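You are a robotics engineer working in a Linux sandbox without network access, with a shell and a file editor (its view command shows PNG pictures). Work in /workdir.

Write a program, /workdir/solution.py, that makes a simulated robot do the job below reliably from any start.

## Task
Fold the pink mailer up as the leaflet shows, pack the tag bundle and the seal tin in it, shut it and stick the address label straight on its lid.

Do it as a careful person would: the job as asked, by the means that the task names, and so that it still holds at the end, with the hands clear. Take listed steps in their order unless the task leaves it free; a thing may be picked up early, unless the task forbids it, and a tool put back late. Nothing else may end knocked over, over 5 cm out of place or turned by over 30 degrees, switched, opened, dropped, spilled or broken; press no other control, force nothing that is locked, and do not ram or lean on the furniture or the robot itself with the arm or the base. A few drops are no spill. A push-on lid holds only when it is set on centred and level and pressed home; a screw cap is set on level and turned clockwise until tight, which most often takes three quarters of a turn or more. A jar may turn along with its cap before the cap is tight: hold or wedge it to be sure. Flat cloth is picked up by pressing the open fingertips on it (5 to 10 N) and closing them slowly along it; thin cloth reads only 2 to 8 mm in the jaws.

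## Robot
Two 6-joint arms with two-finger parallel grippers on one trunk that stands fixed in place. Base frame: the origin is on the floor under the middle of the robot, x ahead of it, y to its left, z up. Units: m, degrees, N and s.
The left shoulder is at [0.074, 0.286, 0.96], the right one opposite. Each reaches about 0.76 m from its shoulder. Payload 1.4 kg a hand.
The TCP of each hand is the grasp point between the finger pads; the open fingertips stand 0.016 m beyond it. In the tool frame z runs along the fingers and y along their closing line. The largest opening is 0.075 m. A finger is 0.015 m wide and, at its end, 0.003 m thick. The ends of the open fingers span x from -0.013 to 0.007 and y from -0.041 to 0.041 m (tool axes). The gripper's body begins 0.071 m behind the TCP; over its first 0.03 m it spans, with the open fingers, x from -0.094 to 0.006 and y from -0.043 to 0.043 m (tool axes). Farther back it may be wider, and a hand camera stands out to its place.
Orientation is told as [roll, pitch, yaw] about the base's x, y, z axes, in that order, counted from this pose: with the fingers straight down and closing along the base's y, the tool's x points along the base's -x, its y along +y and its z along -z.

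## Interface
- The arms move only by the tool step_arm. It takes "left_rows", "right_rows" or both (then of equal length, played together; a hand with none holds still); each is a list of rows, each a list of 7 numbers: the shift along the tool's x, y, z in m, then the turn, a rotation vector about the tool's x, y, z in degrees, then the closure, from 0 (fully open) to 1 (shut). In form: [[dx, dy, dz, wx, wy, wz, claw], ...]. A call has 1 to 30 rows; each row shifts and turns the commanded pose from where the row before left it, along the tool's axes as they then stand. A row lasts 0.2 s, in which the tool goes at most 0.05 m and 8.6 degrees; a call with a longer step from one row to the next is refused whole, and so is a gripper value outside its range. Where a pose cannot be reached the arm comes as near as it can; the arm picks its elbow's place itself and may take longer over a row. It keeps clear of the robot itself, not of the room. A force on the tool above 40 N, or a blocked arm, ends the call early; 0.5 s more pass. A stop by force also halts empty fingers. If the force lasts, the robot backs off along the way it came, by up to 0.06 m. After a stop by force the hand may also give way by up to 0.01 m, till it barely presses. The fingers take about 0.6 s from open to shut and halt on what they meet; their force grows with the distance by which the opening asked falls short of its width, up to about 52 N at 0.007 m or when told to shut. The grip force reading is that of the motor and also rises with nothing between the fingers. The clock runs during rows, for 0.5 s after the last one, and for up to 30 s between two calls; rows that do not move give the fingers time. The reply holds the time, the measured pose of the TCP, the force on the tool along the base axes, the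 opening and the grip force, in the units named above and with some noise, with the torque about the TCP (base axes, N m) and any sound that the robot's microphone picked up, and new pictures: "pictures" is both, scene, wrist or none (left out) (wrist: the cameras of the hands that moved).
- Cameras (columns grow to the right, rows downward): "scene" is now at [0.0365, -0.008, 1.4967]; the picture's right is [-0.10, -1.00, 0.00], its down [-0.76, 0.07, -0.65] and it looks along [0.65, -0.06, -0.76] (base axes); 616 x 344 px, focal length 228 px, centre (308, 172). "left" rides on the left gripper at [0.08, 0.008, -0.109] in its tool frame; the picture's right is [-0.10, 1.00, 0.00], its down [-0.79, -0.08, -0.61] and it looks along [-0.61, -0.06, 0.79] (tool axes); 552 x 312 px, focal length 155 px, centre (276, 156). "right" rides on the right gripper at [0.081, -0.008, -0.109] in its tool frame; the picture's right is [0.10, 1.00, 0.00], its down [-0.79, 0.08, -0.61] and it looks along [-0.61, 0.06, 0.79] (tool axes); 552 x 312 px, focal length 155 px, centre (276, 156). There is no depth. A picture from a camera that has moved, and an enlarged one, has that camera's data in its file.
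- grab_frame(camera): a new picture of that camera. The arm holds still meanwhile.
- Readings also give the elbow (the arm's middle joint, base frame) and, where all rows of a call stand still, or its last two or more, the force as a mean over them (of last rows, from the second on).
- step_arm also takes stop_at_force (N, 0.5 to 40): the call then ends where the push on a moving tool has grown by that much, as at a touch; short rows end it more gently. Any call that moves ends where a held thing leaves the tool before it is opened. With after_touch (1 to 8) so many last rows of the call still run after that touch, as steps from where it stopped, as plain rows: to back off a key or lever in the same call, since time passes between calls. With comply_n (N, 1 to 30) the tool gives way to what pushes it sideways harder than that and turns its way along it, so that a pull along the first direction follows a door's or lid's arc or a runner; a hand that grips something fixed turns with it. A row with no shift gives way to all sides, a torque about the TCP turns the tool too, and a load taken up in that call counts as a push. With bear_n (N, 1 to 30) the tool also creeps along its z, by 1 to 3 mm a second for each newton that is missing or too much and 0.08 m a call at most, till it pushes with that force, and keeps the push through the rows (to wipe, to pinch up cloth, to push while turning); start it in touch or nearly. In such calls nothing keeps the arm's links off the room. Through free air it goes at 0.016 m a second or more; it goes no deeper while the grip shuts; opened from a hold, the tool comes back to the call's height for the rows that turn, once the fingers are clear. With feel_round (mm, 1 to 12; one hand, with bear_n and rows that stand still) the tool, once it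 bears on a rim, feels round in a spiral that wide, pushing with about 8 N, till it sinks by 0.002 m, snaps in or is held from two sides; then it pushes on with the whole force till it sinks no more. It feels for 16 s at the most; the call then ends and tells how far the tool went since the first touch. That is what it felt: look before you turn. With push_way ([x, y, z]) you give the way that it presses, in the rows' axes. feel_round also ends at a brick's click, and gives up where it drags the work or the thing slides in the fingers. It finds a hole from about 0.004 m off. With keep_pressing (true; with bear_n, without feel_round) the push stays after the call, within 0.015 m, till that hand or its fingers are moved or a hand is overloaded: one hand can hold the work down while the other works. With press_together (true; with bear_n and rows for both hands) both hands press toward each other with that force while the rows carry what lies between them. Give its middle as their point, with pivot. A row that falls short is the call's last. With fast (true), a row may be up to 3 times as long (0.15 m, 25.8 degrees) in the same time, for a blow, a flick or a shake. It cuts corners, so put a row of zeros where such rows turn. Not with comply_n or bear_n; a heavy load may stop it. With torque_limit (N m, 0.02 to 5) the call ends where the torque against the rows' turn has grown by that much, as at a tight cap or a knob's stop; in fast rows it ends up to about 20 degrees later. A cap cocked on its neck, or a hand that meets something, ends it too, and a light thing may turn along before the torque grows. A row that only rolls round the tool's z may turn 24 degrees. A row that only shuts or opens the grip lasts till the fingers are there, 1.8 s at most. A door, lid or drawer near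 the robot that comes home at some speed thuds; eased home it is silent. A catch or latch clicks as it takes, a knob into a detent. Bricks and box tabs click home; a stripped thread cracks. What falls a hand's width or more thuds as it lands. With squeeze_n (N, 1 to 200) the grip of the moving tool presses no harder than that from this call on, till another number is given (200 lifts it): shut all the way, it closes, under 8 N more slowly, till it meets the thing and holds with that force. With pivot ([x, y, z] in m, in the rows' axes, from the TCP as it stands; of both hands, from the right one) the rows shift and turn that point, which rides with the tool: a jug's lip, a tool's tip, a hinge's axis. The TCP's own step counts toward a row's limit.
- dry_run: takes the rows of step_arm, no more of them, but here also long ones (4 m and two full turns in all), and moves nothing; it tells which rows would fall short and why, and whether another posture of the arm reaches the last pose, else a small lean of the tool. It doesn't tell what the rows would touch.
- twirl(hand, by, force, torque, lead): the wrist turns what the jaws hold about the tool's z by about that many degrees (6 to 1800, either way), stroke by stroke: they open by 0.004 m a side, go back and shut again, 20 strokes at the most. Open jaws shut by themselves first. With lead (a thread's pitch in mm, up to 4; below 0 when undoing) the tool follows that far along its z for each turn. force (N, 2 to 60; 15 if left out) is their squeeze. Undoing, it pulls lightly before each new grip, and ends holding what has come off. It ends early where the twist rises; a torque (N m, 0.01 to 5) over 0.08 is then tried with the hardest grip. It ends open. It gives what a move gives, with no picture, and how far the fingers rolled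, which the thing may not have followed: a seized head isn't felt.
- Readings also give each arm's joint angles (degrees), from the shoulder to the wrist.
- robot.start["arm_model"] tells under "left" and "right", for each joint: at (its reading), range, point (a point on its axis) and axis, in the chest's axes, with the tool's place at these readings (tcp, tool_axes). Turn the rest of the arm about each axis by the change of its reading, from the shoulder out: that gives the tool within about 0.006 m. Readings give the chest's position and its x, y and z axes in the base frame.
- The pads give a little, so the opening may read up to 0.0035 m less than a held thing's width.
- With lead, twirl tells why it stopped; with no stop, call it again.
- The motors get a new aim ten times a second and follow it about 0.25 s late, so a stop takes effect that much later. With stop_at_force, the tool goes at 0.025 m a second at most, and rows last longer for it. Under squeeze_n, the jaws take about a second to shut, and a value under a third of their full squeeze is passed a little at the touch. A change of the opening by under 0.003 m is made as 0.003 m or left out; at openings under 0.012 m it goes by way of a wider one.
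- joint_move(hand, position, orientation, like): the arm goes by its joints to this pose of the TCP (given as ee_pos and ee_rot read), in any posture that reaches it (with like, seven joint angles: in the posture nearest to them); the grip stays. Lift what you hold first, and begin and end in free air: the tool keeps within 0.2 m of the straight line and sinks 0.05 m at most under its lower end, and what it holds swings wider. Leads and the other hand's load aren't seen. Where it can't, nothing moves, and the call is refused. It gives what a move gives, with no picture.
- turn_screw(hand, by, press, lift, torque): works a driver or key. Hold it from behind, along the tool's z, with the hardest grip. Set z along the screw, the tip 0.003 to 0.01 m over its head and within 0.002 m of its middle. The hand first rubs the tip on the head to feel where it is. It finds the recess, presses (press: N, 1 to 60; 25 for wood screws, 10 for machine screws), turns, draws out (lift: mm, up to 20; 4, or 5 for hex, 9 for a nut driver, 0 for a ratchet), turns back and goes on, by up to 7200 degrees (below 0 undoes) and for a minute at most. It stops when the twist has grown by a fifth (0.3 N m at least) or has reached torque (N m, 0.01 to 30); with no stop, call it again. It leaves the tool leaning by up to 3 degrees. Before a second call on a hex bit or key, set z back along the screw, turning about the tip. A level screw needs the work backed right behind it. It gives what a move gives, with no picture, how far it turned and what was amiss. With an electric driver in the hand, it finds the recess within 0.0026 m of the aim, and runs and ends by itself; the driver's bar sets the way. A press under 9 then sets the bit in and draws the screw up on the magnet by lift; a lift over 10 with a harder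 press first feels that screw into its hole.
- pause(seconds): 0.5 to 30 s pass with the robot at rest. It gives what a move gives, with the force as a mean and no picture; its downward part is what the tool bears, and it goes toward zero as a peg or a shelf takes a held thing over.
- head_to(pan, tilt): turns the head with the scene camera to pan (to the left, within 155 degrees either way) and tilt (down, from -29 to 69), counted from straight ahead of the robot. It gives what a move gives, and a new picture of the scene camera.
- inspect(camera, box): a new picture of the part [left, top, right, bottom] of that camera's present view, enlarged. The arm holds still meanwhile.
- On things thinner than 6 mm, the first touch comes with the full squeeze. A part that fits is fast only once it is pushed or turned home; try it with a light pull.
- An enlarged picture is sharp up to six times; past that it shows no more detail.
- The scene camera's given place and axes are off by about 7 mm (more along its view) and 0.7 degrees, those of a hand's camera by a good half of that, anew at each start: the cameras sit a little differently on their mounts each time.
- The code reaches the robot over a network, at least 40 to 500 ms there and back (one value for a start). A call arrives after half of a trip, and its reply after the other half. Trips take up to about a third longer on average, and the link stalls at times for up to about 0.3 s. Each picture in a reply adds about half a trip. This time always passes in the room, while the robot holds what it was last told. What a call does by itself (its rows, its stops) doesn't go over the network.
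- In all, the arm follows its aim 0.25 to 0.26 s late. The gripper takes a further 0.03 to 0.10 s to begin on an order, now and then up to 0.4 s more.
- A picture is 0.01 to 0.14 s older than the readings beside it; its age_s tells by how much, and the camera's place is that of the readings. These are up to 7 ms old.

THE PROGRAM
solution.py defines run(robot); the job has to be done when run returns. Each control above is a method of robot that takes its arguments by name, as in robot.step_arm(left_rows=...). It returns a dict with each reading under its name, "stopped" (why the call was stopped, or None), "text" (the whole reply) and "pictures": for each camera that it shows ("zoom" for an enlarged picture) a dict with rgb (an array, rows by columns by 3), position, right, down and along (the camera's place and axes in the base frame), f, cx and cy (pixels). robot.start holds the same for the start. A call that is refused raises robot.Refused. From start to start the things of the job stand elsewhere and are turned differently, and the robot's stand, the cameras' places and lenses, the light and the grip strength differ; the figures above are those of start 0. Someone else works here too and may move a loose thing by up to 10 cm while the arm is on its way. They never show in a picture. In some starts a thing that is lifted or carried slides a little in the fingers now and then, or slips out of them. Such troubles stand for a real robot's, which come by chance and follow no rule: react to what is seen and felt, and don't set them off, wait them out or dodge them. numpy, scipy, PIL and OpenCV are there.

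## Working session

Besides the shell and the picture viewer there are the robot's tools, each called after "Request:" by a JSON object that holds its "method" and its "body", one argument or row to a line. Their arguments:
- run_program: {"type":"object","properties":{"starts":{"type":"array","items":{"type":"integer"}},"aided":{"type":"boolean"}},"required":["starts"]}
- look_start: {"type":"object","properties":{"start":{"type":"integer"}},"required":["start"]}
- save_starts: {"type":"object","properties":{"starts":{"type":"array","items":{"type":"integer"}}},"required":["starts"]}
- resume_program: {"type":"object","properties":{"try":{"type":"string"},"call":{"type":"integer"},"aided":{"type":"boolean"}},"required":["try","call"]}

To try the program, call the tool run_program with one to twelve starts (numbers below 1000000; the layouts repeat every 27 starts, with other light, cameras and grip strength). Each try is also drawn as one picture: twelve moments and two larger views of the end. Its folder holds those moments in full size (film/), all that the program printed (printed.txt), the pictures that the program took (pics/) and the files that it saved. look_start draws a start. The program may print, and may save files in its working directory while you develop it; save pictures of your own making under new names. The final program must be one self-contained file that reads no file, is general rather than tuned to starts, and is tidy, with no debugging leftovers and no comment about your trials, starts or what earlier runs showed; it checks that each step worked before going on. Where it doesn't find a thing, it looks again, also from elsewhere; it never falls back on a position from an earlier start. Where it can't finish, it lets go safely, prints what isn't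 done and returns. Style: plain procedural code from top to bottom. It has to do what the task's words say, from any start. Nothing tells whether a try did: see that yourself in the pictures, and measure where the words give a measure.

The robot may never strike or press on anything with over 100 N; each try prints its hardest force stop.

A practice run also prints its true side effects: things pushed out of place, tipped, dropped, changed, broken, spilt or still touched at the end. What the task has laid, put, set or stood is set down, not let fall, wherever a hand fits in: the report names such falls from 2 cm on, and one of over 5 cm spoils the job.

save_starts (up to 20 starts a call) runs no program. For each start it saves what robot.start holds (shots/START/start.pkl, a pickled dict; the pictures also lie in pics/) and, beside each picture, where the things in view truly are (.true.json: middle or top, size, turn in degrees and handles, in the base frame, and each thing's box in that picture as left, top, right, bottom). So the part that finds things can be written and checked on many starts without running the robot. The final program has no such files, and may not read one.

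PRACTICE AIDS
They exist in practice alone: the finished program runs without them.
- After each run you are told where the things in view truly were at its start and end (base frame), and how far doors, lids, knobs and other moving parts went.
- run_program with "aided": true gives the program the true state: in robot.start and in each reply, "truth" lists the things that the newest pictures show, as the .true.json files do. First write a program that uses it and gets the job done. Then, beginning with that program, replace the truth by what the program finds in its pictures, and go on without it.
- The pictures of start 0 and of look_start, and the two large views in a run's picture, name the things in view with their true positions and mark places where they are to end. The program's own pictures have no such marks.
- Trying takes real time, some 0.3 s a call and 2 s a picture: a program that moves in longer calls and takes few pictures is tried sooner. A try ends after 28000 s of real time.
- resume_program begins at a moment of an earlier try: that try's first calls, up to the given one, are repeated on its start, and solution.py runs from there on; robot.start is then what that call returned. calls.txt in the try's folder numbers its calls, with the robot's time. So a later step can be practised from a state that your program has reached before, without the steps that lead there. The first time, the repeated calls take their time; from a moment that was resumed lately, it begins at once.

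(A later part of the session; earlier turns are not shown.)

```bash
cd /workdir; cat src/c_box.py src/e_plan.py src/h_acts.py
```

```text
#= The mailer
CARD=0.0015
def mirrored(half): return half+[(-x,y) for x,y in half[::-1]]
def panel(parent,hinge,axis,outline):
    return dict(parent=parent,hinge=np.array([*hinge,0])/1000,axis=np.array([*axis,0.]),outline=np.c_[outline,np.zeros(len(outline))]/1000)
def blank():
    """The mailer's panels, each with the panel and the crease that it hangs on."""
    front=[(83.5,-56),(83.5,-113.3),(11.2,-113.3),(8.6,-107.2),(4.2,-103.9)]
    tuck=[(73.3,223.4),(73.3,255),(71.6,263),(66.8,270.6),(60,275.5),(51.5,277.3)]
    ear=np.array([(83.5,58.5),(135.3,58.5),(135.3,96.3),(110.5,110.7),(83.5,112.2)])
    outer=np.array([(85.8,-56.8),(143.8,-56.8),(143.8,56.8),(85.8,56.8)])
    rim=np.array([(143.8,-54),(148.6,-53.5),(148.6,53.5),(143.8,54)])
    inner=np.array([(148.6,-53.5),(205.3,-50.7),(205.3,50.7),(148.6,53.5)])
    wing=np.array([(78,115),(93,121.3),(102.5,128.5),(113,140.5),(127.4,163),(127.4,202),(78,219.8)])
    panels={'base':panel(None,(0,0),(1,0),mirrored([(85.8,-56),(85.8,56)]))}
    panels['front']=panel('base',(0,-56),(-1,0),mirrored(front))
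    panels['back']=panel('base',(0,56),(1,0),mirrored([(83.5,56),(83.5,113.8)]))
    panels['lid']=panel('back',(0,113.8),(1,0),mirrored([(78,113.8),(78,223.4)]))
    panels['tuck']=panel('lid',(0,223.4),(1,0),mirrored(tuck))
    for side,s in (('right',1),('left',-1)):
        panels[side+' front ear']=panel('front',(s*83.5,0),(0,-s),ear*[s,-1])
        panels[side+' back ear']=panel('back',(s*83.5,0),(0,-s),ear*[s,1])
        panels[side+' wall']=panel('base',(s*85.8,0),(0,-s),outer*[s,1])
        panels[side+' rim']=panel(side+' wall',(s*143.8,0),(0,-s),rim*[s,1])
        panels[side+' lining']=panel(side+' rim',(s*148.6,0),(0,-s),inner*[s,1])
        panels[side+' wing']=panel('lid',(s*78,0),(0,-s),wing*[s,1])
    return panels
PANELS=blank()
NAMES=list(PANELS)
CREASES=NAMES[1:]
def layout():
    """Which panel lies at each square millimetre of the flat blank, or -1."""
    index=np.full((600,600),-1,'i2')
    for k,P in enumerate(PANELS.values()): cv2.fillPoly(index,[np.round(P['outline'][:,:2]*1000+300).astype('i4')],k)
    return index
LAYOUT=layout()
def panel_at(points):
    cell=np.clip(points[...,:2]*1000+300.5,0,599).astype(int)
    return LAYOUT[cell[...,1],cell[...,0]]
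def borders(step):
    """Points along all panels' borders: panel, place, outward direction, panel beyond."""
    rows=[]
    for k,P in enumerate(PANELS.values()):
        corners=P['outline']; following=np.roll(corners,-1,0); sense=np.sign(np.cross(corners,following)[:,2].sum())
        for a,b in zip(corners,following):
            count=round(np.linalg.norm(b-a)/step); outward=sense*np.cross(unit(b-a),Z)
            rows+=[(k,*(a+(b-a)*(j+0.5)/count),*outward) for j in range(count)]
    rows=np.array(rows); owner,points,outward=rows[:,0].astype(int),rows[:,1:4],rows[:,4:]; beyond=panel_at(points+0.0012*outward)
    return owner,points,outward,np.where(beyond==owner,-1,beyond)
OWNER,BORDER,OUTWARD,BEYOND=borders(0.006)
def panel_points(k):
    grid=np.array([(x,y,0) for x in np.arange(-0.2,0.21,0.016) for y in np.arange(-0.104,0.28,0.016)])
    return np.r_[PANELS[NAMES[k]]['outline'],BORDER[OWNER==k][::2],grid[panel_at(grid)==k]]
POINTS={name:panel_points(k) for k,name in enumerate(NAMES)}
def lying_at(x,y,yaw): return dict(p=np.array([x,y,DESK+CARD/2]),R=turn(Z,yaw))
def frames(box):
    """Each panel's rotation and shift from the flat blank to where it is in this state."""
    placed={'base':(box['R'],box['p'])}
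    for name in CREASES:
        P=PANELS[name]; R,p=placed[P['parent']]; fold=turn(P['axis'],box[name])
        placed[name]=(R@fold,p+R@(P['hinge']-fold@P['hinge']))
    return placed
def spot(box,name,x,y,z=0):
    R,p=frames(box)[name]
    return R@np.array([x,y,z])/1000+p
def card(box,names=NAMES):
    placed=frames(box)
    return thick(np.concatenate([np.zeros((0,3))]+[POINTS[n]@placed[n][0].T+placed[n][1] for n in names]),CARD/2)
def branch(name):
    """A panel and all that hang on it."""
    return [name]+[m for n in CREASES if PANELS[n]['parent']==name for m in branch(n)]
def side_parts(hand): return [hand+part for part in (' wall',' rim',' lining',' front ear',' back ear')]
def all_but(*names): return [n for n in NAMES if n not in names]
def raised(points): return points[points[:,2]>DESK+0.004]
def tipped(box,tilt,about=0.056,**angles):
    """The mailer with its front lifted by tilt, about the line y = about of its base."""
    R=box['R']@turn(X,-tilt)
    return dict(box,R=R,p=box['p']+(box['R']-R)@[0,about,0],**angles)
def tilt_of(box): return -np.degrees(np.arcsin(box['R'][2,1]))
def level(box):
    flat=tipped(box,-tilt_of(box))
    return dict(flat,**lying_at(*flat['p'][:2],heading(box['R'])))
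#= Keeping clear
# The hand in tool axes from the fingertip: a wedge of fingers, a block, and balls behind it.
FINGER=np.array([(x,3+0.3*d,-d) for d in (0,15,35,60,85) for x in (6,0.5-0.49*d,-5-0.98*d)])/1000
BODY=np.array([(x,y,-d) for x in (6,-27,-60,-94) for y in (-43,0,43) for d in (87,117)])/1000
BALLS=np.array([(-44,0,-130),(-44,0,-160),(85,0,-133),(50,0,-150),(15,0,-155),(-44,0,-182)])/1000
RADII=np.array([33,36,25,16,18]+[40]*11)/1000
WEDGE=np.array([(1,0,0,6),(-1,0,0.98,5),(0,1,0.3,3),(0,-1,0.3,3),(0,0,1,0),(0,0,-1,87)])/[1,1,1,1000]
CORNERS=np.array([(x,y,0) for x in (-5,6) for y in (-3,3)])/1000
NOTHING=np.zeros((0,4))
def carried(points,tip,R): return tip[...,None,:]+points@np.swapaxes(R,-1,-2)
def arm_balls(hand,tip,R):
    q=np.radians(joints(hand,tip,R)); upper,_,pitch=np.moveaxis(np.cumsum(q[...,1:4],-1),-1,0)[...,None]
    out=np.stack([np.cos(q[...,0]),np.sin(q[...,0]),0*q[...,0]],-1); near=carried(BALLS,tip,R); centre=near[...,-1,:]
    elbow=shoulder(hand)+out*(0.02+0.264*np.sin(upper))+Z*0.264*np.cos(upper); wrist=centre-0.074*(out*np.cos(pitch)-Z*np.sin(pitch))
    motor=centre+0.045*(out*np.sin(pitch)+Z*np.cos(pitch))
    arm=np.linspace(wrist,elbow,6,axis=-2),np.linspace(shoulder(hand),elbow,5,axis=-2)[...,1:4,:]
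    return thick(np.concatenate([near,motor[...,None,:],*arm],-2),RADII)
def shape(hand,tip,R,claw):
    finger=FINGER+[0,0.0375*(1-claw),0]
    return np.concatenate([thick(carried(np.r_[finger,finger*[1,-1,1],BODY],tip,R)),arm_balls(hand,tip,R)],-2)
def gap(hand,tip,R,claw,things,fingers=True):
    """The distance from the hand and forearm, in one or many poses, to the nearest thing."""
    x,y,z=np.moveaxis((things[:,:3]-tip[...,None,:])@R*1000,-1,0); y=np.abs(y); beside=y-37.5*(1-claw)
    near=np.max([x-6,-94-x,y-43,z+87,-117-z],0)
    if fingers: near=np.minimum(near,np.max([x-6,(0.98*z-5-x)/1.4,-beside,(beside-3+0.3*z)/1.04,z,-z-87],0))
    balls=arm_balls(hand,tip,R); apart=cdist(balls[...,:3].reshape(-1,3),things[:,:3]).reshape(*balls.shape[:-1],-1)
    return (np.minimum(near/1000,(apart-RADII[:,None]).min(-2))-things[:,3]).min(-1,initial=1)
def headroom(hand,tip,R,claw):
    """The distance to the robot's own mounting plate, and of all but the fingertips to the desk."""
    balls=shape(hand,tip,R,claw); x,_,z,radius=np.moveaxis(balls,-1,0); at_tip=np.linalg.norm(balls[...,:3]-tip[...,None,:],axis=-1)<0.065
    ahead,above=x-S[hand]['plate'],np.abs(z-0.825)-0.05; plate=np.hypot(np.maximum(ahead,0),np.maximum(above,0))+np.minimum(np.maximum(ahead,above),0)-radius
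    return np.minimum((z-radius+at_tip).min(-1)-DESK+0.012*(tip[...,2]<DESK),plate.min(-1))
def thinned(things): return things[np.unique(np.round(things/0.012),axis=0,return_index=True)[1]]
def sweep(hand,stances):
    """The room that an arm takes up in these stances; the robot keeps widest of the wrist."""
    balls=np.concatenate([shape(hand,*s[:3]) for s in stances]); balls[:,3]+=np.where(balls[:,3]==RADII[-1],0.024,0.01)
    return balls
def around(hand):
    """The other hand and the things on the desk."""
    other=OTHER[hand]
    return np.r_[sweep(other,[(*S[other]['goal'],S[other]['claw'])]),S['room']]
def shortfall(value,wish): return np.maximum(0,1-value/wish)**2*10
def trouble(hand,tip,R,claw,things,wish=0.02):
    """What a stance costs: nothing if it is well within reach and clear of all."""
    return shortfall(reachable(hand,tip,R),12)+3*shortfall(headroom(hand,tip,R,claw),0.02)+shortfall(gap(hand,tip,R,claw,things),wish)
def worst(hand,stances,things,wish=0.02):
    tips,axes,claws=map(np.array,zip(*[s[:3] for s in stances]))
    return max(trouble(hand,tips[claws==c],axes[claws==c],c,things,wish).max() for c in set(claws))
def cheapest(options): return min(options,key=lambda option:option[0],default=(np.inf,None))
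def affordable(option,what,limit=25):
    """The plan of a (cost, plan) pair. Where nothing roomier turns up, a tighter one will do next time."""
    log(what,'cost %.1f'%option[0])
    if option[0]>limit+12*min(S['refused'].count(what),2): S['refused'].append(what); raise RuntimeError('found no room to '+what)
    return option[1]
def leanings(tilts,rolls):
    """Tool axes that lean from straight down by these angles, to all sides and rolled all round."""
    sides=[(tilt,side) for tilt in tilts for side in np.linspace(0,360,max(1,round(tilt*0.45)),endpoint=False)]
    return np.array([rotation(tilt*turn(Z,side)[:,0])@turn(Z,roll)@DOWN for tilt,side in sides for roll in np.arange(rolls)*360/rolls])
STANCES=leanings((0,13,26,39,52,65,75),18)
def route(hand,tip,R,claw,margin):
    """Stances that lead by the joints to this one, keeping the margin except where an end lies closer."""
    things=np.r_[card(S['box']),around(hand)]; first,last=joints(hand,*S[hand]['goal']),joints(hand,tip,R); chance=np.random.default_rng(0)
    def room(q):
        pose=tip_pose(hand,q)
        return min(gap(hand,*pose,claw,things),headroom(hand,*pose,claw),pose[0][2]-DESK)
    def apart(a,b): return np.abs((b-a)*[1,1,1,0.5,0.4,0.25]).max()
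    ends=[(q,room(q)) for q in (first,last)]
    def clear(q,k): return room(q)>min(margin,*(near+0.002*(1-k/400)*apart(q,end) for end,near in ends))-0.004-k*2e-5
    def free(way,k):
        steps=np.concatenate([np.linspace(a,b,int(apart(a,b)/2.5)+3)[1:-1] for a,b in zip(way,way[1:])])
        return all(clear(q,k) for q in chance.permutation(steps))
    if free([first,last],0): return [(tip,R,claw)]
    for k in range(450):
        scatter=0.6+k/250; shares=([0.5],[0.05,0.95],[0.2],[0.8],[0.2,0.8])[k%5]
        stops=[np.clip(first+share*(last-first)+scatter*chance.normal([0,-8,-8,10,0,0],[12,10,12,15,12,10]),LOW+3,HIGH-3) for share in shares]
        if all(clear(q,k) and reachable(hand,*tip_pose(hand,q))>2 for q in stops) and free([first,*stops,last],k):
            log_if(k>100,'route',k)
            return [(*tip_pose(hand,q),claw) for q in stops]+[(tip,R,claw)]
    raise RuntimeError('found no free way for the %s hand'%hand)
def go(hand,way,**options): move({hand:way},**options)
def travel(hand,stance,margin=0.025): go(hand,route(hand,*stance[:3],margin),by_joints=True)
def drawn_back(stance,distance): return stance[0]-distance*stance[1][:,2],*stance[1:3]
def lifted_by(stance,height,claw=None): return stance[0]+height*Z,stance[1],claw or stance[2]
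def back_off(hand,distance=0.045):
    stance=(*S[hand]['goal'],None); go(hand,[stance,drawn_back(stance,distance)])
def parked(hand): return np.array([0.27,0.48*SIDE[hand],1.0]),turn(Z,25*SIDE[hand])@turn(Y,-10)@DOWN,1
def is_parked(hand): return np.linalg.norm(S[hand]['goal'][0]-parked(hand)[0])<0.001
def park(*hands):
    """Take the hands out of the way; open jaws stay open, so that they catch nothing."""
    for hand in hands or HANDS:
        if not is_parked(hand): travel(hand,(*parked(hand)[:2],S[hand]['claw']))
#= Looking, and trying until it is done
def look(*moved,others=(),tilt=0.01):
    """Fit the mailer to a new picture. The creases named may have any angle."""
    guess=S['box']; others=[*others,*S.pop('maybe',())]; cam=snapshot(*middle_of(guess,S['head'])); box,quality=estimate([guess,*others],cam,moved,tilt)
    log_if(quality['share']<0.65,'poor look %.2f'%quality['share'],true_text(box))
    if quality['share']<0.65 and all(map(is_parked,HANDS)):
        lost=quality['share']<(0.5 if S['locked'] else 0.62); near=find_mailer(guess,snapshot(),90 if S['seen'] else 180) if lost else box
        others+=[level(box)]+([] if S['locked'] else [tipped(level(guess),angle,back=angle) for angle in (15,30,45,60)]); cam=snapshot(*middle_of(near,S['head']))
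        box,quality=max([(box,quality),estimate([near,*others],cam,[*moved,*('back','lid','front')*lost],3)],key=lambda option:likeness(option[0],cam))
    S['box']=box if tilt>1 or tilt_of(box)>8 else level(box); S['seen']=quality['share']>0.5
    log_look(cam,[guess,*others],moved,tilt,quality)
def check_mailer():
    """Look past the arms, whether the mailer still lies where it did."""
    before=S['box']; look()
    if S['seen'] and not lies_near(before,0.015,7): raise RuntimeError('the mailer has moved')
    S['box']=before
def put_back(hand):
    """Set what the hand carries down where it was taken."""
    stance=S[hand]['load']; S[hand]['load']=None; tip,R=S[hand]['goal']
    go(hand,(np.maximum(tip,(stance[0]+0.08)*Z-[1,1,0]),R,1)); travel(hand,lifted_by(stance,0.08,1),0.05); go(hand,lifted_by(stance,0.001,1),step=0.01,hold=1); go(hand,stance,hold=3)
def succeeds(what,action,*arguments):
    try: action(*arguments); return True
    except Exception as snag: print('While trying to %s: %s.'%(what,snag)); log('SNAG',what,':',snag); log_trace(snag); return False
def open_up(hand):
    arm=S[hand]; go(hand,(None,None,None))
    if arm['load']: put_back(hand)
    if arm['grip'] or opening(hand)>0.003: go(hand,(None,None,0.3 if arm['grip'] else closure(opening(hand)+0.018)),hold=3,squeeze_n=200)
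def withdraw(hand,outward):
    """Draw the hand back and up, with this share of a step out to its own side, and park it."""
    tip,R=S[hand]['goal']; ways=[lift*Z-R[:,2] for lift in (0,0.7,2)]+[2*Z,2*Z+X]
    ends=[tip+0.06*unit(way+(outward+more)*SIDE[hand]*Y) for more in (0,0.3) for way in ways]
    poses=[tip_pose(hand,np.clip(joints(hand,end,R),LOW+3,HIGH-3)) for end in ends]; S[hand]['grip']=None
    go(hand,(*cheapest([(trouble(hand,*pose,1,around(hand),0.04)+k/5,pose) for k,pose in enumerate(poses)])[1],None),squeeze_n=200); park(hand)
def let_go():
    """Take both hands off whatever they touch, and park them."""
    for outward in (0,0.7,2,4):
        for hand in sorted(HANDS,key=lambda hand:S[hand]['grip'] is not None):
            if not is_parked(hand): succeeds('let go',open_up,hand); succeeds('draw back',withdraw,hand,outward)
def attempt(what,action,*arguments,moved=()):
    """Act, step back and look."""
    log('==',what)
    if not (succeeds(what,action,*arguments) and succeeds('step back',park)): let_go()
    look(*moved)
def insist(what,done,action,*arguments,moved=(),tries=4):
    for _ in range(tries):
        if done(): return
        attempt(what,action,*arguments,moved=moved)
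    if not done(): raise RuntimeError('could not '+what)
def bent(name,least): return lambda:S['seen'] and S['box'][name]>least
def set_flap(name,least,wish,action,moved):
    """Fold a flap in to the least angle, and try twice more for the wished one."""
    insist('fold the '+name,bent(name,least),at_home,action,name,moved=moved)
    for _ in range(2):
        if S['box'][name]<wish: attempt('fold the %s farther'%name,at_home,action,name,moved=moved)
#= Holding the mailer
def fingertips(claw):
    half=CORNERS/[1,2,1]; apart=Y*(0.0015+0.0375*(1-claw))
    return np.r_[half+apart,half-apart]
def best_stance(hand,tips,axes,claw,things,extra=0):
    fine=reachable(hand,tips,axes)>2; tips,axes,extra=tips[fine],axes[fine],np.broadcast_to(extra,fine.shape)[fine]
    if not fine.any(): return np.inf,None
    back=tips-0.045*axes[:,:,2]; cost=trouble(hand,tips,axes,claw,thinned(things),0.022)+extra+1+axes[:,2,2]
    cost+=shortfall(reachable(hand,back,axes),6)+shortfall(headroom(hand,back,axes,claw),0.008); k=cost.argmin()
    return cost[k],(tips[k],axes[k],claw)
def plan_press(hand,points,things,tilts=(0,18,32,45)):
    """The shut fingertips set on one of these points."""
    axes=leanings(tilts,8); lowest=(CORNERS@axes[:,2].T).min(0)[:,None]*Z
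    return cheapest([best_stance(hand,point-lowest,axes,1,things,rank/5) for rank,point in enumerate(points)])
def plan_hold(hand,spots,things):
    """The fingertips set on the flat card; wide apart if there is room, so that it cannot turn."""
    box=S['box']; axes=np.array([turn(Z,a)@turn(Y,lean)@DOWN for a in range(0,360,15) for lean in range(-45,46,15)])
    lowest=(fingertips(0.1)@axes[:,2].T).min(0)[:,None]*Z; span=np.abs(axes[:,:,1]@box['R'])*35; points=[spot(box,'base',x,y,0.75) for x,y in spots]
    cost,shut=plan_press(hand,points,things)
    return cheapest([(cost+18,shut)]+[best_stance(hand,point-lowest,axes,0.1,things,abs(x)/40+shortfall(inside_edge(point)-span[:,1]/1000,0.03)+99*((abs(y)+span[:,1]>44)|(abs(x)+span[:,0]>195))) for point,(x,y) in zip(points,spots)])
def hover(hand,stance,height=0.008):
    above=(stance[0]+height*Z,*stance[1:3]); travel(hand,drawn_back(above,0.035)); go(hand,above); settle(hand,2)
def touch_down(hand,stance,force,step=0.008):
    """Lower the hand until it bears on something; how far above the stance that is."""
    go(hand,[(*stance[:3],-part*force*Z) for part in (0,0.25,0.5,0.75,1)],step=step,hold=1); rise=-lag(hand)[2]
    for _ in range(3):
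        if lag(hand)[2]<0.004: break
        go(hand,(*lifted_by(stance,rise),-force*Z),step=0.004,hold=1); rise-=lag(hand)[2]
    log('touch',hand,round(rise*1000))
    return rise
def hold(hand,stance,force=11,height=0.008):
    hover(hand,stance,height); go(hand,[(*stance,-Z*part) for part in (0,1,1.5,*np.linspace(2.2,force,7))],step=0.004)
    log_lag(hand,'hold')
def plan_prop(hand,xs,angle,things):
    """Open jaws with one fingertip on the base and the other against the back wall, best nearer the far ear."""
    box=dict(S['box'],back=angle); normal=frames(box)['back'][0][:,2]; line=STANCES[:,:,1]@box['R']; line*=np.sign(line[:,2:]); options=[]
    fine=(line[:,2]>0.34)&(line[:,2]<0.6)&(line[:,1]>0.6); axes,line=STANCES[fine],line[fine]@box['R'].T; backward=box['R'][:,1]
    for rank,x in enumerate(xs):
        tips=spot(box,'base',x,0,0.75)-(fingertips(0)@axes[:,2].T).min(0)[:,None]*Z
        tips+=((spot(box,'back',0,56,0.75)-tips)@normal-(normal@axes@fingertips(0).T).min(1))[:,None]*backward/(backward@normal)
        beyond=np.abs((tips+0.039*line-box['p'])@box['R'][:,0])>0.072
        room=np.minimum(gap(hand,tips,axes,0,card(box,branch('lid'))),gap(hand,tips-line*0.0375*0.45,axes,0.45,card(S['box'],branch('back')))+0.004)
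        options.append(best_stance(hand,tips,axes,0,things,rank/5+99*beyond+shortfall(room,0.012)+3*ramp(SIDE[hand]*line@box['R'][:,0],0.35,-0.2)))
    return cheapest(options)
def narrowed(stance,claw):
    """A stance of open jaws, closed so that the lower finger stays where it is."""
    tip,R=stance[:2]
    return tip-R[:,1]*np.sign(R[2,1])*0.0375*claw,R,claw
def gripping(box,grip,claw=1):
    """The stance of a grip, which is a panel's name and the jaws' place and axes on that panel."""
    R,p=frames(box)[grip[0]]
    return p+R@grip[1],R@grip[2],claw
def grip_at(box,name,stance):
    R,p=frames(box)[name]
    return name,(stance[0]-p)@R,R.T@stance[1]
def wall_grip(x,lean,roll): return 'front',np.array([x/1000,-0.088,0]),turn(X,90)@turn(Y,lean)@turn(Z,roll)@DOWN
def entry_of(box,grip,**angles):
    """Open jaws before and astride a panel, set as if its crease had this angle."""
    stance=gripping(box,grip)[0],gripping(dict(box,**angles),grip)[1],0.45
    return [drawn_back(stance,0.05),stance]
def wall_entry(grip): return entry_of(S['box'],grip,front=max(S['box']['front'],70))
def plan_grip(hand,xs,states,things,leans=(15,25,35,45)):
    """A grip on the front wall that can follow the mailer through these states."""
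    near=np.r_[raised(card(S['box'],all_but('front'))),S['room']]; things=thinned(things); options=[]
    for rank,x in enumerate(xs):
        for lean,roll in [(lean,roll) for lean in leans for roll in (0,180)]:
            grip=wall_grip(x,-SIDE[hand]*lean,roll); cost=3*worst(hand,wall_entry(grip),near,0.018)+worst(hand,[gripping(state,grip) for state in states],things,0.022)
            options.append((cost+rank/5+abs(lean)/60,grip))
    return cheapest(options)
def plan_side_grip(hand,states,things):
    """A grip on this hand's locked side wall that can follow the mailer through these states."""
    near=np.r_[raised(card(S['box'],all_but(*side_parts(hand)))),S['room']]; things=thinned(things); options=[]
    for y,lean,roll in [(y,lean,roll) for y in (0,-15) for lean in (10,20,30,40) for roll in (90,-90)]:
        grip='base',np.array([-83.4*SIDE[hand],y,32])/1000,turn(X,lean)@turn(Z,roll)@DOWN
        options.append((3*worst(hand,wall_entry(grip),near,0.018)+worst(hand,[gripping(state,grip) for state in states],things,0.022)+lean/60-y/30,grip))
    return cheapest(options)
def check_grip(hand):
    if opening(hand)<0.0004: raise RuntimeError('the %s jaws are empty'%hand)
def take(hand,grip,entry):
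    travel(hand,entry[0]); go(hand,entry[1]); settle(hand)
    S[hand]['grip']=grip; go(hand,(None,None,1),hold=2); log('grip',hand,grip[0],grip[1],'opening',opening(hand))
    check_grip(hand)
def grip_wall(hand,grip): take(hand,grip,wall_entry(grip))
def carry(hand,states,force=0,hold=1):
    """Take the gripped mailer through these states, and then bear down with force."""
    way=[gripping(state,S[hand]['grip']) for state in states]; forces=np.unique(np.linspace(min(force,-S[hand]['push'][2]),force,4))
    go(hand,[(*stance,-forces[0]*Z) for stance in way]+[(*way[-1],-more*Z) for more in forces[1:]],step=0.012,swing=4,hold=hold); S['box']=dict(states[-1]); check_grip(hand)
def release(hand):
    go(hand,(None,None,1)); go(hand,(None,None,0.3),hold=2); S[hand]['grip']=None; back_off(hand,0.055)
#= Bending a crease with a fingertip
def springs_back_to(angle): return max(0,0.6*(angle-12))
def crease_moment(name,rest,angle):
    """About the moment in N m that bends a crease from rest to this angle."""
    return np.ptp(PANELS[name]['outline']@PANELS[name]['axis'])*np.clip((angle-rest)/(12+max(rest,0)/1.5),0,1)
def standoff(point,axes,normal,balls):
    """How far from a panel the fingertip is when it touches, and how much sooner the wedge does."""
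    faces=WEDGE[:,:3]@np.swapaxes(axes,-1,-2); rate=(faces@normal+1e-9)[...,None]; crossing=(WEDGE[:,3:]-faces@(balls[:,:3]-point).T)/rate
    leave=np.where(rate>0,crossing,np.inf).min(-2); hit=leave>np.where(rate<0,crossing,-np.inf).max(-2); own=(normal@axes@CORNERS.T).max(-1)
    return own+CARD/2,np.maximum(0,np.where(hit,leave,0).max(-1)-own)
def off_panel(tip,normal): return np.maximum(tip-0.012*normal,[-1,-1,DESK+0.008])
def smoothest(hand,stations):
    """One stance from each station, so that the sum of costs and joint travel is least."""
    angles=[joints(hand,tips,axes)*[1,1,1,1,1,0.7] for tips,axes,*_ in stations]; total=stations[0][2]; links_back=[]
    for before,after,station in zip(angles,angles[1:],stations[1:]):
        step=total+cdist(after,before,'sqeuclidean')/30**2; links_back.append(step.argmin(1)); total=step.min(1)+station[2]
    picks=[total.argmin()]
    for link in links_back[::-1]: picks.insert(0,link[picks[0]])
    return total.min(),picks
def plan_push(hand,crease,spots,states,moments,leave_at,side=1,things=NOTHING):
    """A fingertip's way that pushes one of the spots, which may wander in y, through these states."""
    still=[n for n in NAMES if np.allclose(card(states[0],[n]),card(states[-1],[n]))]; moving=[card(state,all_but(*still)) for state in states]
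    things=thinned(np.r_[raised(card(states[0],still)),S['room'],things]); options=[]
    for rank,(name,x,ys) in enumerate(spots):
        stations=[]
        for k,(state,own) in enumerate(zip(states,moving)):
            y=ys(state) if callable(ys) else ys; lever=np.linalg.norm(np.cross([x/1000,y/1000,0]-PANELS[crease]['hinge'],PANELS[crease]['axis']))
            point,normal=spot(state,name,x,y),side*frames(state)[name][0][:,2]; axes=STANCES[reachable(hand,point,STANCES)>1]
            if not len(axes): break
            near,sooner=standoff(point,axes,normal,own); tips=point-normal*(near+sooner)[:,None]
            cost=trouble(hand,tips,axes,1,things)+shortfall(gap(hand,tips,axes,1,own,False),0.02)+(sooner/0.007)**2+shortfall(tips[:,2]-DESK,0.006)+1-axes[:,:,2]@unit([0.3,-0.4*SIDE[hand],-1])
            if k in (0,leave_at): off=off_panel(tips,normal); cost+=trouble(hand,off-0.045*axes[:,:,2],axes,1,np.r_[things,own],0.012)+shortfall(headroom(hand,off,axes,1),0.015)
            stations.append((tips,axes,cost,normal,lever))
        else:
            cost,picks=smoothest(hand,stations); options.append((cost/len(states)+rank/8,[(s[0][i],s[1][i],*s[3:]) for s,i in zip(stations,picks)]))
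    cost,line=cheapest(options)
    if line is None: raise RuntimeError('the %s hand cannot reach the %s'%(hand,spots[0][0]))
    way=[(tip,R,1,normal*moment/lever) for (tip,R,normal,lever),moment in zip(line,moments)]
    def away(tip,R,normal,_): return [drawn_back((off_panel(tip,normal),R,1),far) for far in (0,0.045)]
    easing=[(*way[k][:3],way[k][3]*max(0,k-leave_at-1)/(len(way)-leave_at)/2) for k in range(len(way)-2,leave_at-1,-1)]
    return cost,dict(enter=away(*line[0])[::-1],way=way,leave=easing+away(*line[leave_at]),swept=raised(np.concatenate(moving)))
def bending(box,name,angle):
    """The mailer while one crease is pushed to an angle; the lid gives way when it passes the push on."""
    give=np.interp(angle,[60,100,150],[15,4,-8]) if 'wing' in name else 6*(name=='back')
    return dict(box,lid=box['lid']+give*ramp(angle-box[name],0,20),**{name:angle}) if give else dict(box,**{name:angle})
def plan_fold(hand,box,name,spots,top,things=NOTHING):
    angles=np.linspace(box[name],top,max(3,int((top-box[name])/18)+2)); leave_at=max(0,np.sum(angles<springs_back_to(top)-5)-1)
    return plan_push(hand,name,spots,[bending(box,name,a) for a in angles],[crease_moment(name,box[name],a) for a in angles],leave_at,1,things)
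def plan_pair(hand,box,name,spots,top,holder):
    """Plan a fold together with the other hand's hold or grip; either may have first choice of the room."""
    def folding(held): return plan_fold(hand,box,name,spots,top,sweep(OTHER[hand],[gripping(box,held) if isinstance(held[0],str) else held]))
    def holding(plan,arm): return holder(np.r_[sweep(hand,plan['way']+plan['leave']) if arm else NOTHING,plan['swept'],S['room']])
    alone=plan_fold(hand,box,name,spots,top)[1]; cost,held=holding(alone,True); more,plan=folding(held); options=[(cost+more,(held,plan))]; log('pair %.1f+%.1f'%(cost,more))
    if cost+more>6: more,plan=folding(holding(alone,False)[1]); cost,held=holding(plan,True); options.append((cost+more,(held,plan))); log('or %.1f+%.1f'%(cost,more))
    return affordable(cheapest(options),'fold the '+name,65)
def enter(hand,plan):
    travel(hand,plan['enter'][0]); go(hand,plan['enter'][1],step=0.012); settle(hand)
def lean_in(hand,most=4):
    """Push harder, by at most so many newtons, while the fingertip stays behind its aim."""
    push=S[hand]['push']
    if not push.any(): return
    give=np.radians(np.sum((unit(push)@jacobian(hand,S[hand]['q']))**2/STIFFNESS)); more=0
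    for _ in range(3):
        behind=lag(hand)@unit(push)
        if behind<0.002 or more>=most: break
        more=min(most,more+behind/give); go(hand,(None,None,None,push+more*unit(push)),hold=1)
def bend(hand,plan,most=4):
    go(hand,plan['way'],step=0.012,hold=1); lean_in(hand,most); wait(5); log_lag(hand,'bend'); log_peek(); go(hand,plan['leave'],step=0.015)
def follow(hand,way,most,sliding=False):
    """Go through the stances two at a time, pushing toward where the fingertip should be."""
    more=np.zeros(3)
    for k in range(0,len(way),2):
        go(hand,[(*stance[:3],stance[3]+more) for stance in way[k:k+2]],step=0.01); J=jacobian(hand,S[hand]['q']); behind=lag(hand)*[1,1,not sliding]
        more=more+0.7*np.linalg.solve(np.radians(J/STIFFNESS@J.T)+0.002*np.eye(3),behind); more*=min(1,most/np.linalg.norm(more))
```

```bash
cd /workdir; sed -n 1,190p src/i_fold.py
```

```text
#= Getting ready
def survey():
    """Find the feeder, the desk's edge and the free room."""
    cam=S['head']=snapshot(); rough=locate('label',cam,(0.55,-0.2,FEEDER_TOP),0.3)
    S['label']=locate('label',snapshot(rough['p'],0.13),rough['p'],0.02); S['edge']=front_edge(cam); map_desk(cam)
    log_survey(cam)
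    if S['label']['score']<0.9: raise RuntimeError('cannot see the label')
def measure():
    """Learn the flaws of the arms and cameras from views of the flat blank."""
    for _ in range(3):
        rest_head(S['box']); before=S['box']; views=[]
        for hand in HANDS:
            for stance in sorted(viewpoints(hand,spot(before,'base',0,40),10),key=lambda stance:joints(hand,*stance[:2])[5]): travel(hand,stance,0.05); views.append(hand_view(hand))
            park(hand)
        look()
        if np.linalg.norm(S['box']['p']-before['p'])>0.004: continue
        flaws,S['box'],count=flaws_from(views,before); log_flaws(views,before,flaws,count)
        if count>=6 and rest_head(S['box']): break
    else: raise RuntimeError('could not measure the arms against the mailer')
    for hand in HANDS:
        S[hand]['flaws']=flaws[hand]; near=np.array([0.33,0.1,0.79])
        S[hand]['plate']=0.164+max(0,near[0]-tip_pose(hand,wanted(hand,near,DOWN))[0][0])
    survey(); look()
def get_ready():
    """Clear the view, find the mailer, and measure on it where both arms see it well."""
    S['box']=dict(lying_at(0.45,0.1,-90),**dict.fromkeys(CREASES,0)); S['head flaw']=(np.zeros(6),Z); park()
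    S['reply']=S['robot'].head_to(pan=0,tilt=58); S['head']=snapshot(); S['box']=find_mailer(S['box'],S['head']); survey(); measure()
    if np.linalg.norm(spot(S['box'],'base',0,40)-shoulder('right'))>0.7:
        goal=edge_station(); insist('slide the blank nearer',lambda:off_goal(goal)[0]<4,nudge,goal,tries=10); measure()
#= Sliding the mailer on the desk
def planar(points): return points[...,0]+1j*points[...,1]
def footprint():
    """The rim of the flat or the folded mailer, its outward directions, and points all over it."""
    if S['locked']: return planar(BORDER[OWNER==0]),planar(OUTWARD[OWNER==0]),planar(POINTS['base'])
    return planar(BORDER),planar(OUTWARD),planar(np.concatenate(list(POINTS.values())))
def shoves():
    """Pushes on the mailer's rim, each with the pole that it turns the mailer about, and how far."""
    point,outward,solid=footprint(); centre=solid.mean(); radius=np.abs(solid-centre).mean()
    free=np.abs((point+0.016*outward)[:,None]-solid).min(1)>0.0148
    if S['locked']: free&=np.abs(point[:,None]-planar(PANELS['base']['outline'])).min(1)>0.014
    choices=np.broadcast_arrays(point[free][1::3,None,None],outward[free][1::3,None,None],np.radians([-16,0,16])[:,None],np.array([0.007,0.014,0.026,0.045,0.07,0.1]))
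    point,outward,slant,length=(a.ravel() for a in choices); force=-outward*np.exp(1j*slant)
    spin=(np.conj(point-centre)*force).imag/radius**2+1e-6; pole=centre+1j*force/spin
    return point,outward,pole,np.sign(spin)*length/np.abs(point-pole)
def misplacement(place,facing,goal,rim):
    """How far the mailer is from a goal (place, facing, slack), 1 being near, and how tight it lies."""
    rim=place[...,None]+facing[...,None]*rim; tight=np.maximum(0,0.025-space(rim)).max(-1); off=(place-goal[0])/goal[1]; slack=goal[2]
    if S['locked']: tight=tight+np.maximum(0,S['edge'][1]+0.005-(rim/planar(S['edge'][0])).real).max(-1)
    return np.sqrt((off.real/slack[0])**2+(off.imag/slack[1])**2+(np.angle(facing/goal[1])/slack[2])**2)+tight*200,tight
def edge_station():
    """Where the blank's front wall juts over the desk's edge and its sides lie free."""
    inward=planar(S['edge'][0]); places=inward*(S['edge'][1]+0.06+1j*np.arange(0.11,0.26,0.01))
    tight=np.maximum(0,0.035-space(places[:,None]-1j*inward*planar(BORDER))).max(1)
    return places[np.argmin(tight*5+np.abs(places.imag-0.13))],-1j*inward,(0.025,0.008,0.07)
def off_goal(goal): return misplacement(planar(S['box']['p']),planar(S['box']['R'][:,0]),goal,footprint()[0])
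def plan_stroke(hand,points,things):
    """The shut fingertips' way through these points."""
    axes=leanings((0,22,42),6); lowest=(CORNERS@axes[:,2].T).min(0)[:,None]*Z
    costs=np.max([trouble(hand,point-lowest,axes,1,things) for point in (points[0],points[0]+0.04*Z,points[-1])],0)/2+1-axes[:,2,2]**2; k=costs.argmin()
    return costs[k],(hand,points-lowest[k],axes[k])
def stroke(hand,tips,R,most=4):
    down=0*Z if S['locked'] else -Z; end=tips[-1]-(0.014 if S['locked'] else 0.006)*unit(tips[-1]-tips[-2]); way=[(b,R,1,1.5*unit(b-a)+2*down) for a,b in zip(tips,tips[1:])]
    travel(hand,(tips[0]+0.04*Z,R,1)); go(hand,(tips[0]+0.006*Z,R,1)); settle(hand)
    go(hand,[(tips[0],R,1,down*k/2) for k in range(5)],step=0.003); follow(hand,way[:1]+way+way[-1:]*4,most,not S['locked'])
    log_lag(hand,'nudge')
    go(hand,[(end,R,1,down),(end+0.04*Z,R,1)])
def under_board(box): return 0 if S['locked'] else on_board(card(box)[:,:3],-0.004).sum()
def swing_clear():
    """Pin the blank under a finger, and turn it about that to draw it out from under the board."""
    box=S['box']; pivot=spot(box,'base',95,0,0.75)
    def swung(angle): return dict(box,p=pivot+turn(Z,angle)@(box['p']-pivot),R=turn(Z,angle)@box['R'])
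    angle=3+min(range(0,22,3),key=lambda angle:under_board(swung(angle))); states=[swung(part) for part in np.linspace(0,angle,6)]
    points=np.array([spot(box,'base',-185,66,-0.75)]+[spot(state,'base',-185,55,-0.75) for state in states])
    pushing=affordable(plan_stroke('left',points,thinned(S['room'])),'swing the blank clear')
    hold('right',affordable(plan_press('right',[pivot],np.r_[sweep('left',[(tip,pushing[2],1) for tip in pushing[1]]),S['room']]),'pin the blank'),15)
    stroke(*pushing,8); back_off('right'); S['maybe']=[box]; S['box']=states[-1]
def nudge(goal):
    """Push the mailer once by its rim, looking two pushes ahead."""
    if under_board(S['box'])>6: return swing_clear()
    box=S['box']; place,facing=planar(box['p']),planar(box['R'][:,0]); tight=off_goal(goal)[1]; height,wide=(0.044,0.008) if S['locked'] else (0,0)
    point,outward,pole,angle=shoves(); rim=np.unique(point)[::2]; spin=np.exp(1j*angle); shift=pole*(1-spin); room=thinned(S['room']); options=[]
    places,facings=place+facing*shift,facing*spin; after,tighter=misplacement(places,facings,goal,rim)
    first=np.argsort(after+1000*np.maximum(0,tighter-max(tight,0.01)))[:200]; onward=places[first,None]+facings[first,None]*shift,facings[first,None]*spin
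    second=np.argsort(misplacement(*onward,goal,rim[:1])[0],1)[:,:40]; later=misplacement(*(np.take_along_axis(a,second,1) for a in onward),goal,rim)[0].min(1)
    for i,cost in sorted(zip(first,np.minimum(after[first],0.75*later+0.25*after[first]+0.3)),key=lambda pair:pair[1]):
        if cost>cheapest(options)[0]: break
        line=place+facing*np.r_[point[i]+(0.014+2*wide)*outward[i],pole[i]+(point[i]+(0.004+wide/2)*outward[i]-pole[i])*np.exp(1j*angle[i]*np.linspace(0,1,5))]
        points=np.c_[line.real,line.imag,np.full(6,DESK+height)]
        if space(line).min()<0.012 or inside_edge(points).min()<0.012: continue
        more,pushing=cheapest([plan_stroke(hand,points,room) for hand in HANDS])
        if more<4: options.append((cost+more,(i,pushing)))
    i,pushing=affordable(cheapest(options),'push the mailer',np.inf if options else 0)
    log('nudge',pushing[0],'now %.1f'%off_goal(goal)[0],np.round(point[i]*1000),'to',np.round(places[i]*1000),np.degrees(np.angle(facings[i])).round())
    stroke(*pushing); box.update(lying_at(places[i].real,places[i].imag,np.degrees(np.angle(facings[i]))))
#= Raising the back and the front wall
def over_edge(flat,tilt): return tipped(flat,-tilt,-inside_edge(flat['p']))
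def see_tilted(flat):
    """Where the blank that is tilted over the desk's edge would lie if it were level, and its tilt."""
    cam=snapshot(*middle_of(flat,S['head'])); rough=max(range(0,36,2),key=lambda tilt:likeness(over_edge(flat,tilt),cam))
    def make(x): return over_edge(slid(flat,*x[:3]),x[3]),cam
    fits=[fit(make,[0,0,0,rough+more],[0.01,0.01,4,8],(16,12,8,5,3))[0] for more in (-4,0,4)]; x=max(fits,key=lambda x:likeness(*make(x)))
    log('tilted',x*[1e3,1e3,1,1]); log_picture(cam,'seesaw',make(x)[0])
    return slid(flat,*x[:3]),x[3]
def seesaw(flat,stance):
    """Press the jutting front wall down, on an arc round the desk's edge, until the lid has risen."""
    lever=-inside_edge(stance[0]); angle=16; hover('right',stance,0.006); go('right',stance,step=0.003)
    for _ in range(4):
        inward,down=direction(angle)*[-lever,lever]+[lever,0]
        go('right',(stance[0]+(inward+0.15*down)*S['edge'][0]-down*Z,stance[1],1,-1.5*Z),step=0.003,hold=2); flat,tilt=see_tilted(flat)
        log_lag('right','seesaw')
        if tilt>=17: return flat,tilt
        angle+=min(8,21-tilt)
    raise RuntimeError('the blank did not tilt over the edge')
def wing_grip(slant): return 'left wing',np.array([-0.098,0.182,0]),turn(Z,slant)@turn(Y,-90)@turn(Z,90)@DOWN
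def wing_states(flat,tilt,goal,bend,top):
    """The blank held by its wing: drawn from the edge to its goal, and with its back wall raised."""
    flat=dict(flat,**{'left wing':bend}); goal=dict(flat,p=goal['p'],R=goal['R']); path=[on_the_way(flat,goal,share) for share in (0,0.3,0.6,1)]
    drawn=[tipped(state,-angle,-min(0.113,inside_edge(state['p']))) for state,angle in zip(path,np.linspace(tilt,13,4))]
    return drawn,[dict(goal,back=angle) for angle in np.linspace(20,top,4)]
def on_the_way(a,b,share): return dict(b,**dict(zip('pR',between((a['p'],a['R']),(b['p'],b['R']),share))))
def plan_wing(flat,tilt):
    room=thinned(S['room']); options=[]
    for goal in [station(0.39,0.13,yaw) for yaw in (-80,-90,-68)]:
        tight=400*crowding(goal)
        for slant,bend,top in [(slant,bend,top) for slant in (0,8,16,26) for bend in (20,26,33) for top in (75,65,55)]:
            grip=wing_grip(slant); drawn,arc=wing_states(flat,tilt,goal,bend,top); entry=entry_of(over_edge(flat,tilt),grip,**{'left wing':bend})
            cost=worst('left',entry+[gripping(state,grip) for state in drawn+arc],room)+tight+bend/15+(75-top)/5
            options.append((cost,(grip,entry,drawn,arc)))
    return cheapest(options)
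def lift_lid():
    """Tilt the blank over the desk's edge, pinch a wing, draw it back and lift the lid by that."""
    goal=edge_station(); insist("slide the blank to the desk's edge",lambda:off_goal(goal)[0]<1.3,nudge,goal,tries=14)
    flat=S['box']; entry=affordable(plan_wing(flat,20),'pinch the wing')[1]
    things=np.r_[sweep('left',entry),raised(card(over_edge(flat,21))),S['room']]; inside=1000*inside_edge(flat['p'])
    points=[spot(flat,'base',x,max(-103,-inside-lever),0.75) for lever in (36,30,24) for x in (20,50,-30)]
    pressing=affordable(plan_press('right',points,things,(0,18,32,40,48,55)),'tilt the blank',40)
    flat,tilt=seesaw(flat,pressing); grip,entry,drawn,arc=affordable(plan_wing(flat,tilt),'pinch the wing'); S['box']=over_edge(flat,tilt)
    take('left',grip,entry); log_peek(); go('right',(pressing[0]+0.008*Z,pressing[1],1),step=0.004); back_off('right'); park('right')
    carry('left',drawn+arc[:1]); look(others=[flat],tilt=3); seen=level(S['box'])
    arc=[dict(state,p=seen['p'],R=seen['R']) for state in arc]; grip=S['left']['grip']=grip_at(arc[0],'left wing',S['left']['goal'])
    things=np.concatenate([sweep('left',[gripping(state,grip) for state in arc]),S['room']]+[raised(card(state)) for state in arc])
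    hold('right',affordable(plan_hold('right',[(50,-15),(70,-25),(110,-15)],things),'hold the blank'),height=0.015)
    carry('left',arc[1:],hold=20); log_peek(); carry('left',[dict(arc[0],back=springs_back_to(arc[-1]['back'])+4)]); release('left'); back_off('right')
def bend_back(spots,top):
    """Hold the blank down and push its back wall over to this angle, by the lid."""
    box=S['box']; box.update({'left wing':0,'back':box['back']+min(0,box['lid'])*0.7,'lid':max(0,box['lid'])}); low=dict(box,back=max(18,box['back']-6))
    top+=np.clip(springs_back_to(top)+3-box['back'],0,7)*(box['back']>72); places=[(20,-30),(60,-25),(60,0),(110,-15),(130,0),(150,0),(170,0)]
    holding,plan=plan_pair('left',low,'back',spots,top,lambda things:plan_hold('right',places,np.r_[things,raised(card(box))]))
    hold('right',holding,14); enter('left',plan); bend('left',plan,1.5 if top<135 else 3); box['back']=springs_back_to(top); back_off('right')
def toward_hinge(box):
    """Far out on the lid while the push is level; near its crease, to spare that, once it is downward."""
    return np.interp(box['back'],[108,142],[208,120])
def crowding(box):
    """By how much the mailer, or the left hand that is to raise its lid, is too near to other things."""
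    balls=card(box); low=balls[balls[:,2]<BOARD_TOP+0.005]; apart=cdist(np.r_[balls[:,:3],[spot(box,'base',-190,170,90)]],S['room'][:,:3])-S['room'][:,3]
    return max(0,0.03-space(planar(low)).min(),0.02-apart.min(),(0.11-apart[-1].min())/2*(box['back']<66))
def station(x,y,yaw,**angles):
    """The mailer at a place near (x, y) that leaves it on the desk and clear of other things."""
    states=[dict(S['box'],**lying_at(max(x+dx,S['edge'][1]+0.07),y+dy,yaw),**angles) for dx in (0,-0.015,-0.03,-0.045) for dy in np.arange(-0.05,0.12,0.01)]
    return min(states,key=lambda state:5*crowding(state)+np.hypot(*(state['p'][:2]-[x,y])))
def home(): return station(0.39,0.13,-80)
def lies_near(goal,reach,swing): return np.linalg.norm(S['box']['p']-goal['p'])<reach and abs(wrapped(heading(S['box']['R'])-heading(goal['R'])))<swing
def shift_to(goal):
    """Take the open mailer by its front wall as far toward the goal as one grip allows."""
    rest=S['box']['front']; box=dict(S['box'],front=max(rest,80)); goal=dict(box,p=goal['p'],R=goal['R']); options=[]
    for share in (1,0.6,0.35):
        states=[on_the_way(box,goal,part) for part in np.linspace(0,share,5)]
        for hand in HANDS:
            cost,grip=plan_grip(hand,[-25,25],states,S['room'],(-15,0,15,35)); options.append((cost+(1-share)*8,(hand,grip,states)))
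    hand,grip,states=affordable(cheapest(options),'move the mailer',40); grip_wall(hand,grip)
    carry(hand,[dict(state,p=state['p']+0.004*Z) for state in states]+states[-1:]); release(hand); S['box']['front']=rest
def bring_to(goal,reach=0.04,swing=11):
    if S['box']['front']>30: insist('move the mailer into place',lambda:lies_near(goal,reach,swing),shift_to,goal)
def at_home(action,*arguments):
    bring_to(station(0.395,0.14,-86)); action(*arguments)
def tip_onto_lid():
    flat=S['box']; top=flat['back']-8; states=[flat]+[tipped(flat,tilt,back=top) for tilt in np.linspace(0,top,5)[1:]]
    plan=affordable(plan_push('left','back',[('lid',x,y) for y in (190,160) for x in (-40,0)],states,[0,0.03,0.03,0.03,0.25],4,-1),'tip the mailer')
    enter('left',plan); S['maybe']=[flat]; S['box']=states[-1]
    go('left',plan['way'][:-1],step=0.015); go('left',plan['way'][-1:],step=0.004); go('left',plan['leave'],step=0.015); park()
    look('back',others=[tipped(flat,top+more,back=top+more) for more in (-8,8)],tilt=5)
def raise_front():
    """Tip the mailer onto its lid, pinch the front wall, and keep that upright while setting it down."""
    if tilt_of(S['box'])<20: tip_onto_lid()
    now=S['box']; flat=level(now); options=[]
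    if tilt_of(now)<20: S['box']=flat; raise RuntimeError('the mailer did not stay tipped')
    S['box']=flat; goal=home(); S['box']=now
    _,y,z=(spot(now,'front',0,-113.3)-flat['p'])@flat['R']*1000; tilt=np.arcsin(np.clip((z-57)/112,0,1))
    def over(box,grip,y,z,claw): return spot(box,'base',grip[0],y,z),box['R']@turn(Y,grip[1])@turn(Z,grip[2])@DOWN,claw
    path=[on_the_way(flat,goal,share) for share in (0.2,0.6,0.9,1)]
```

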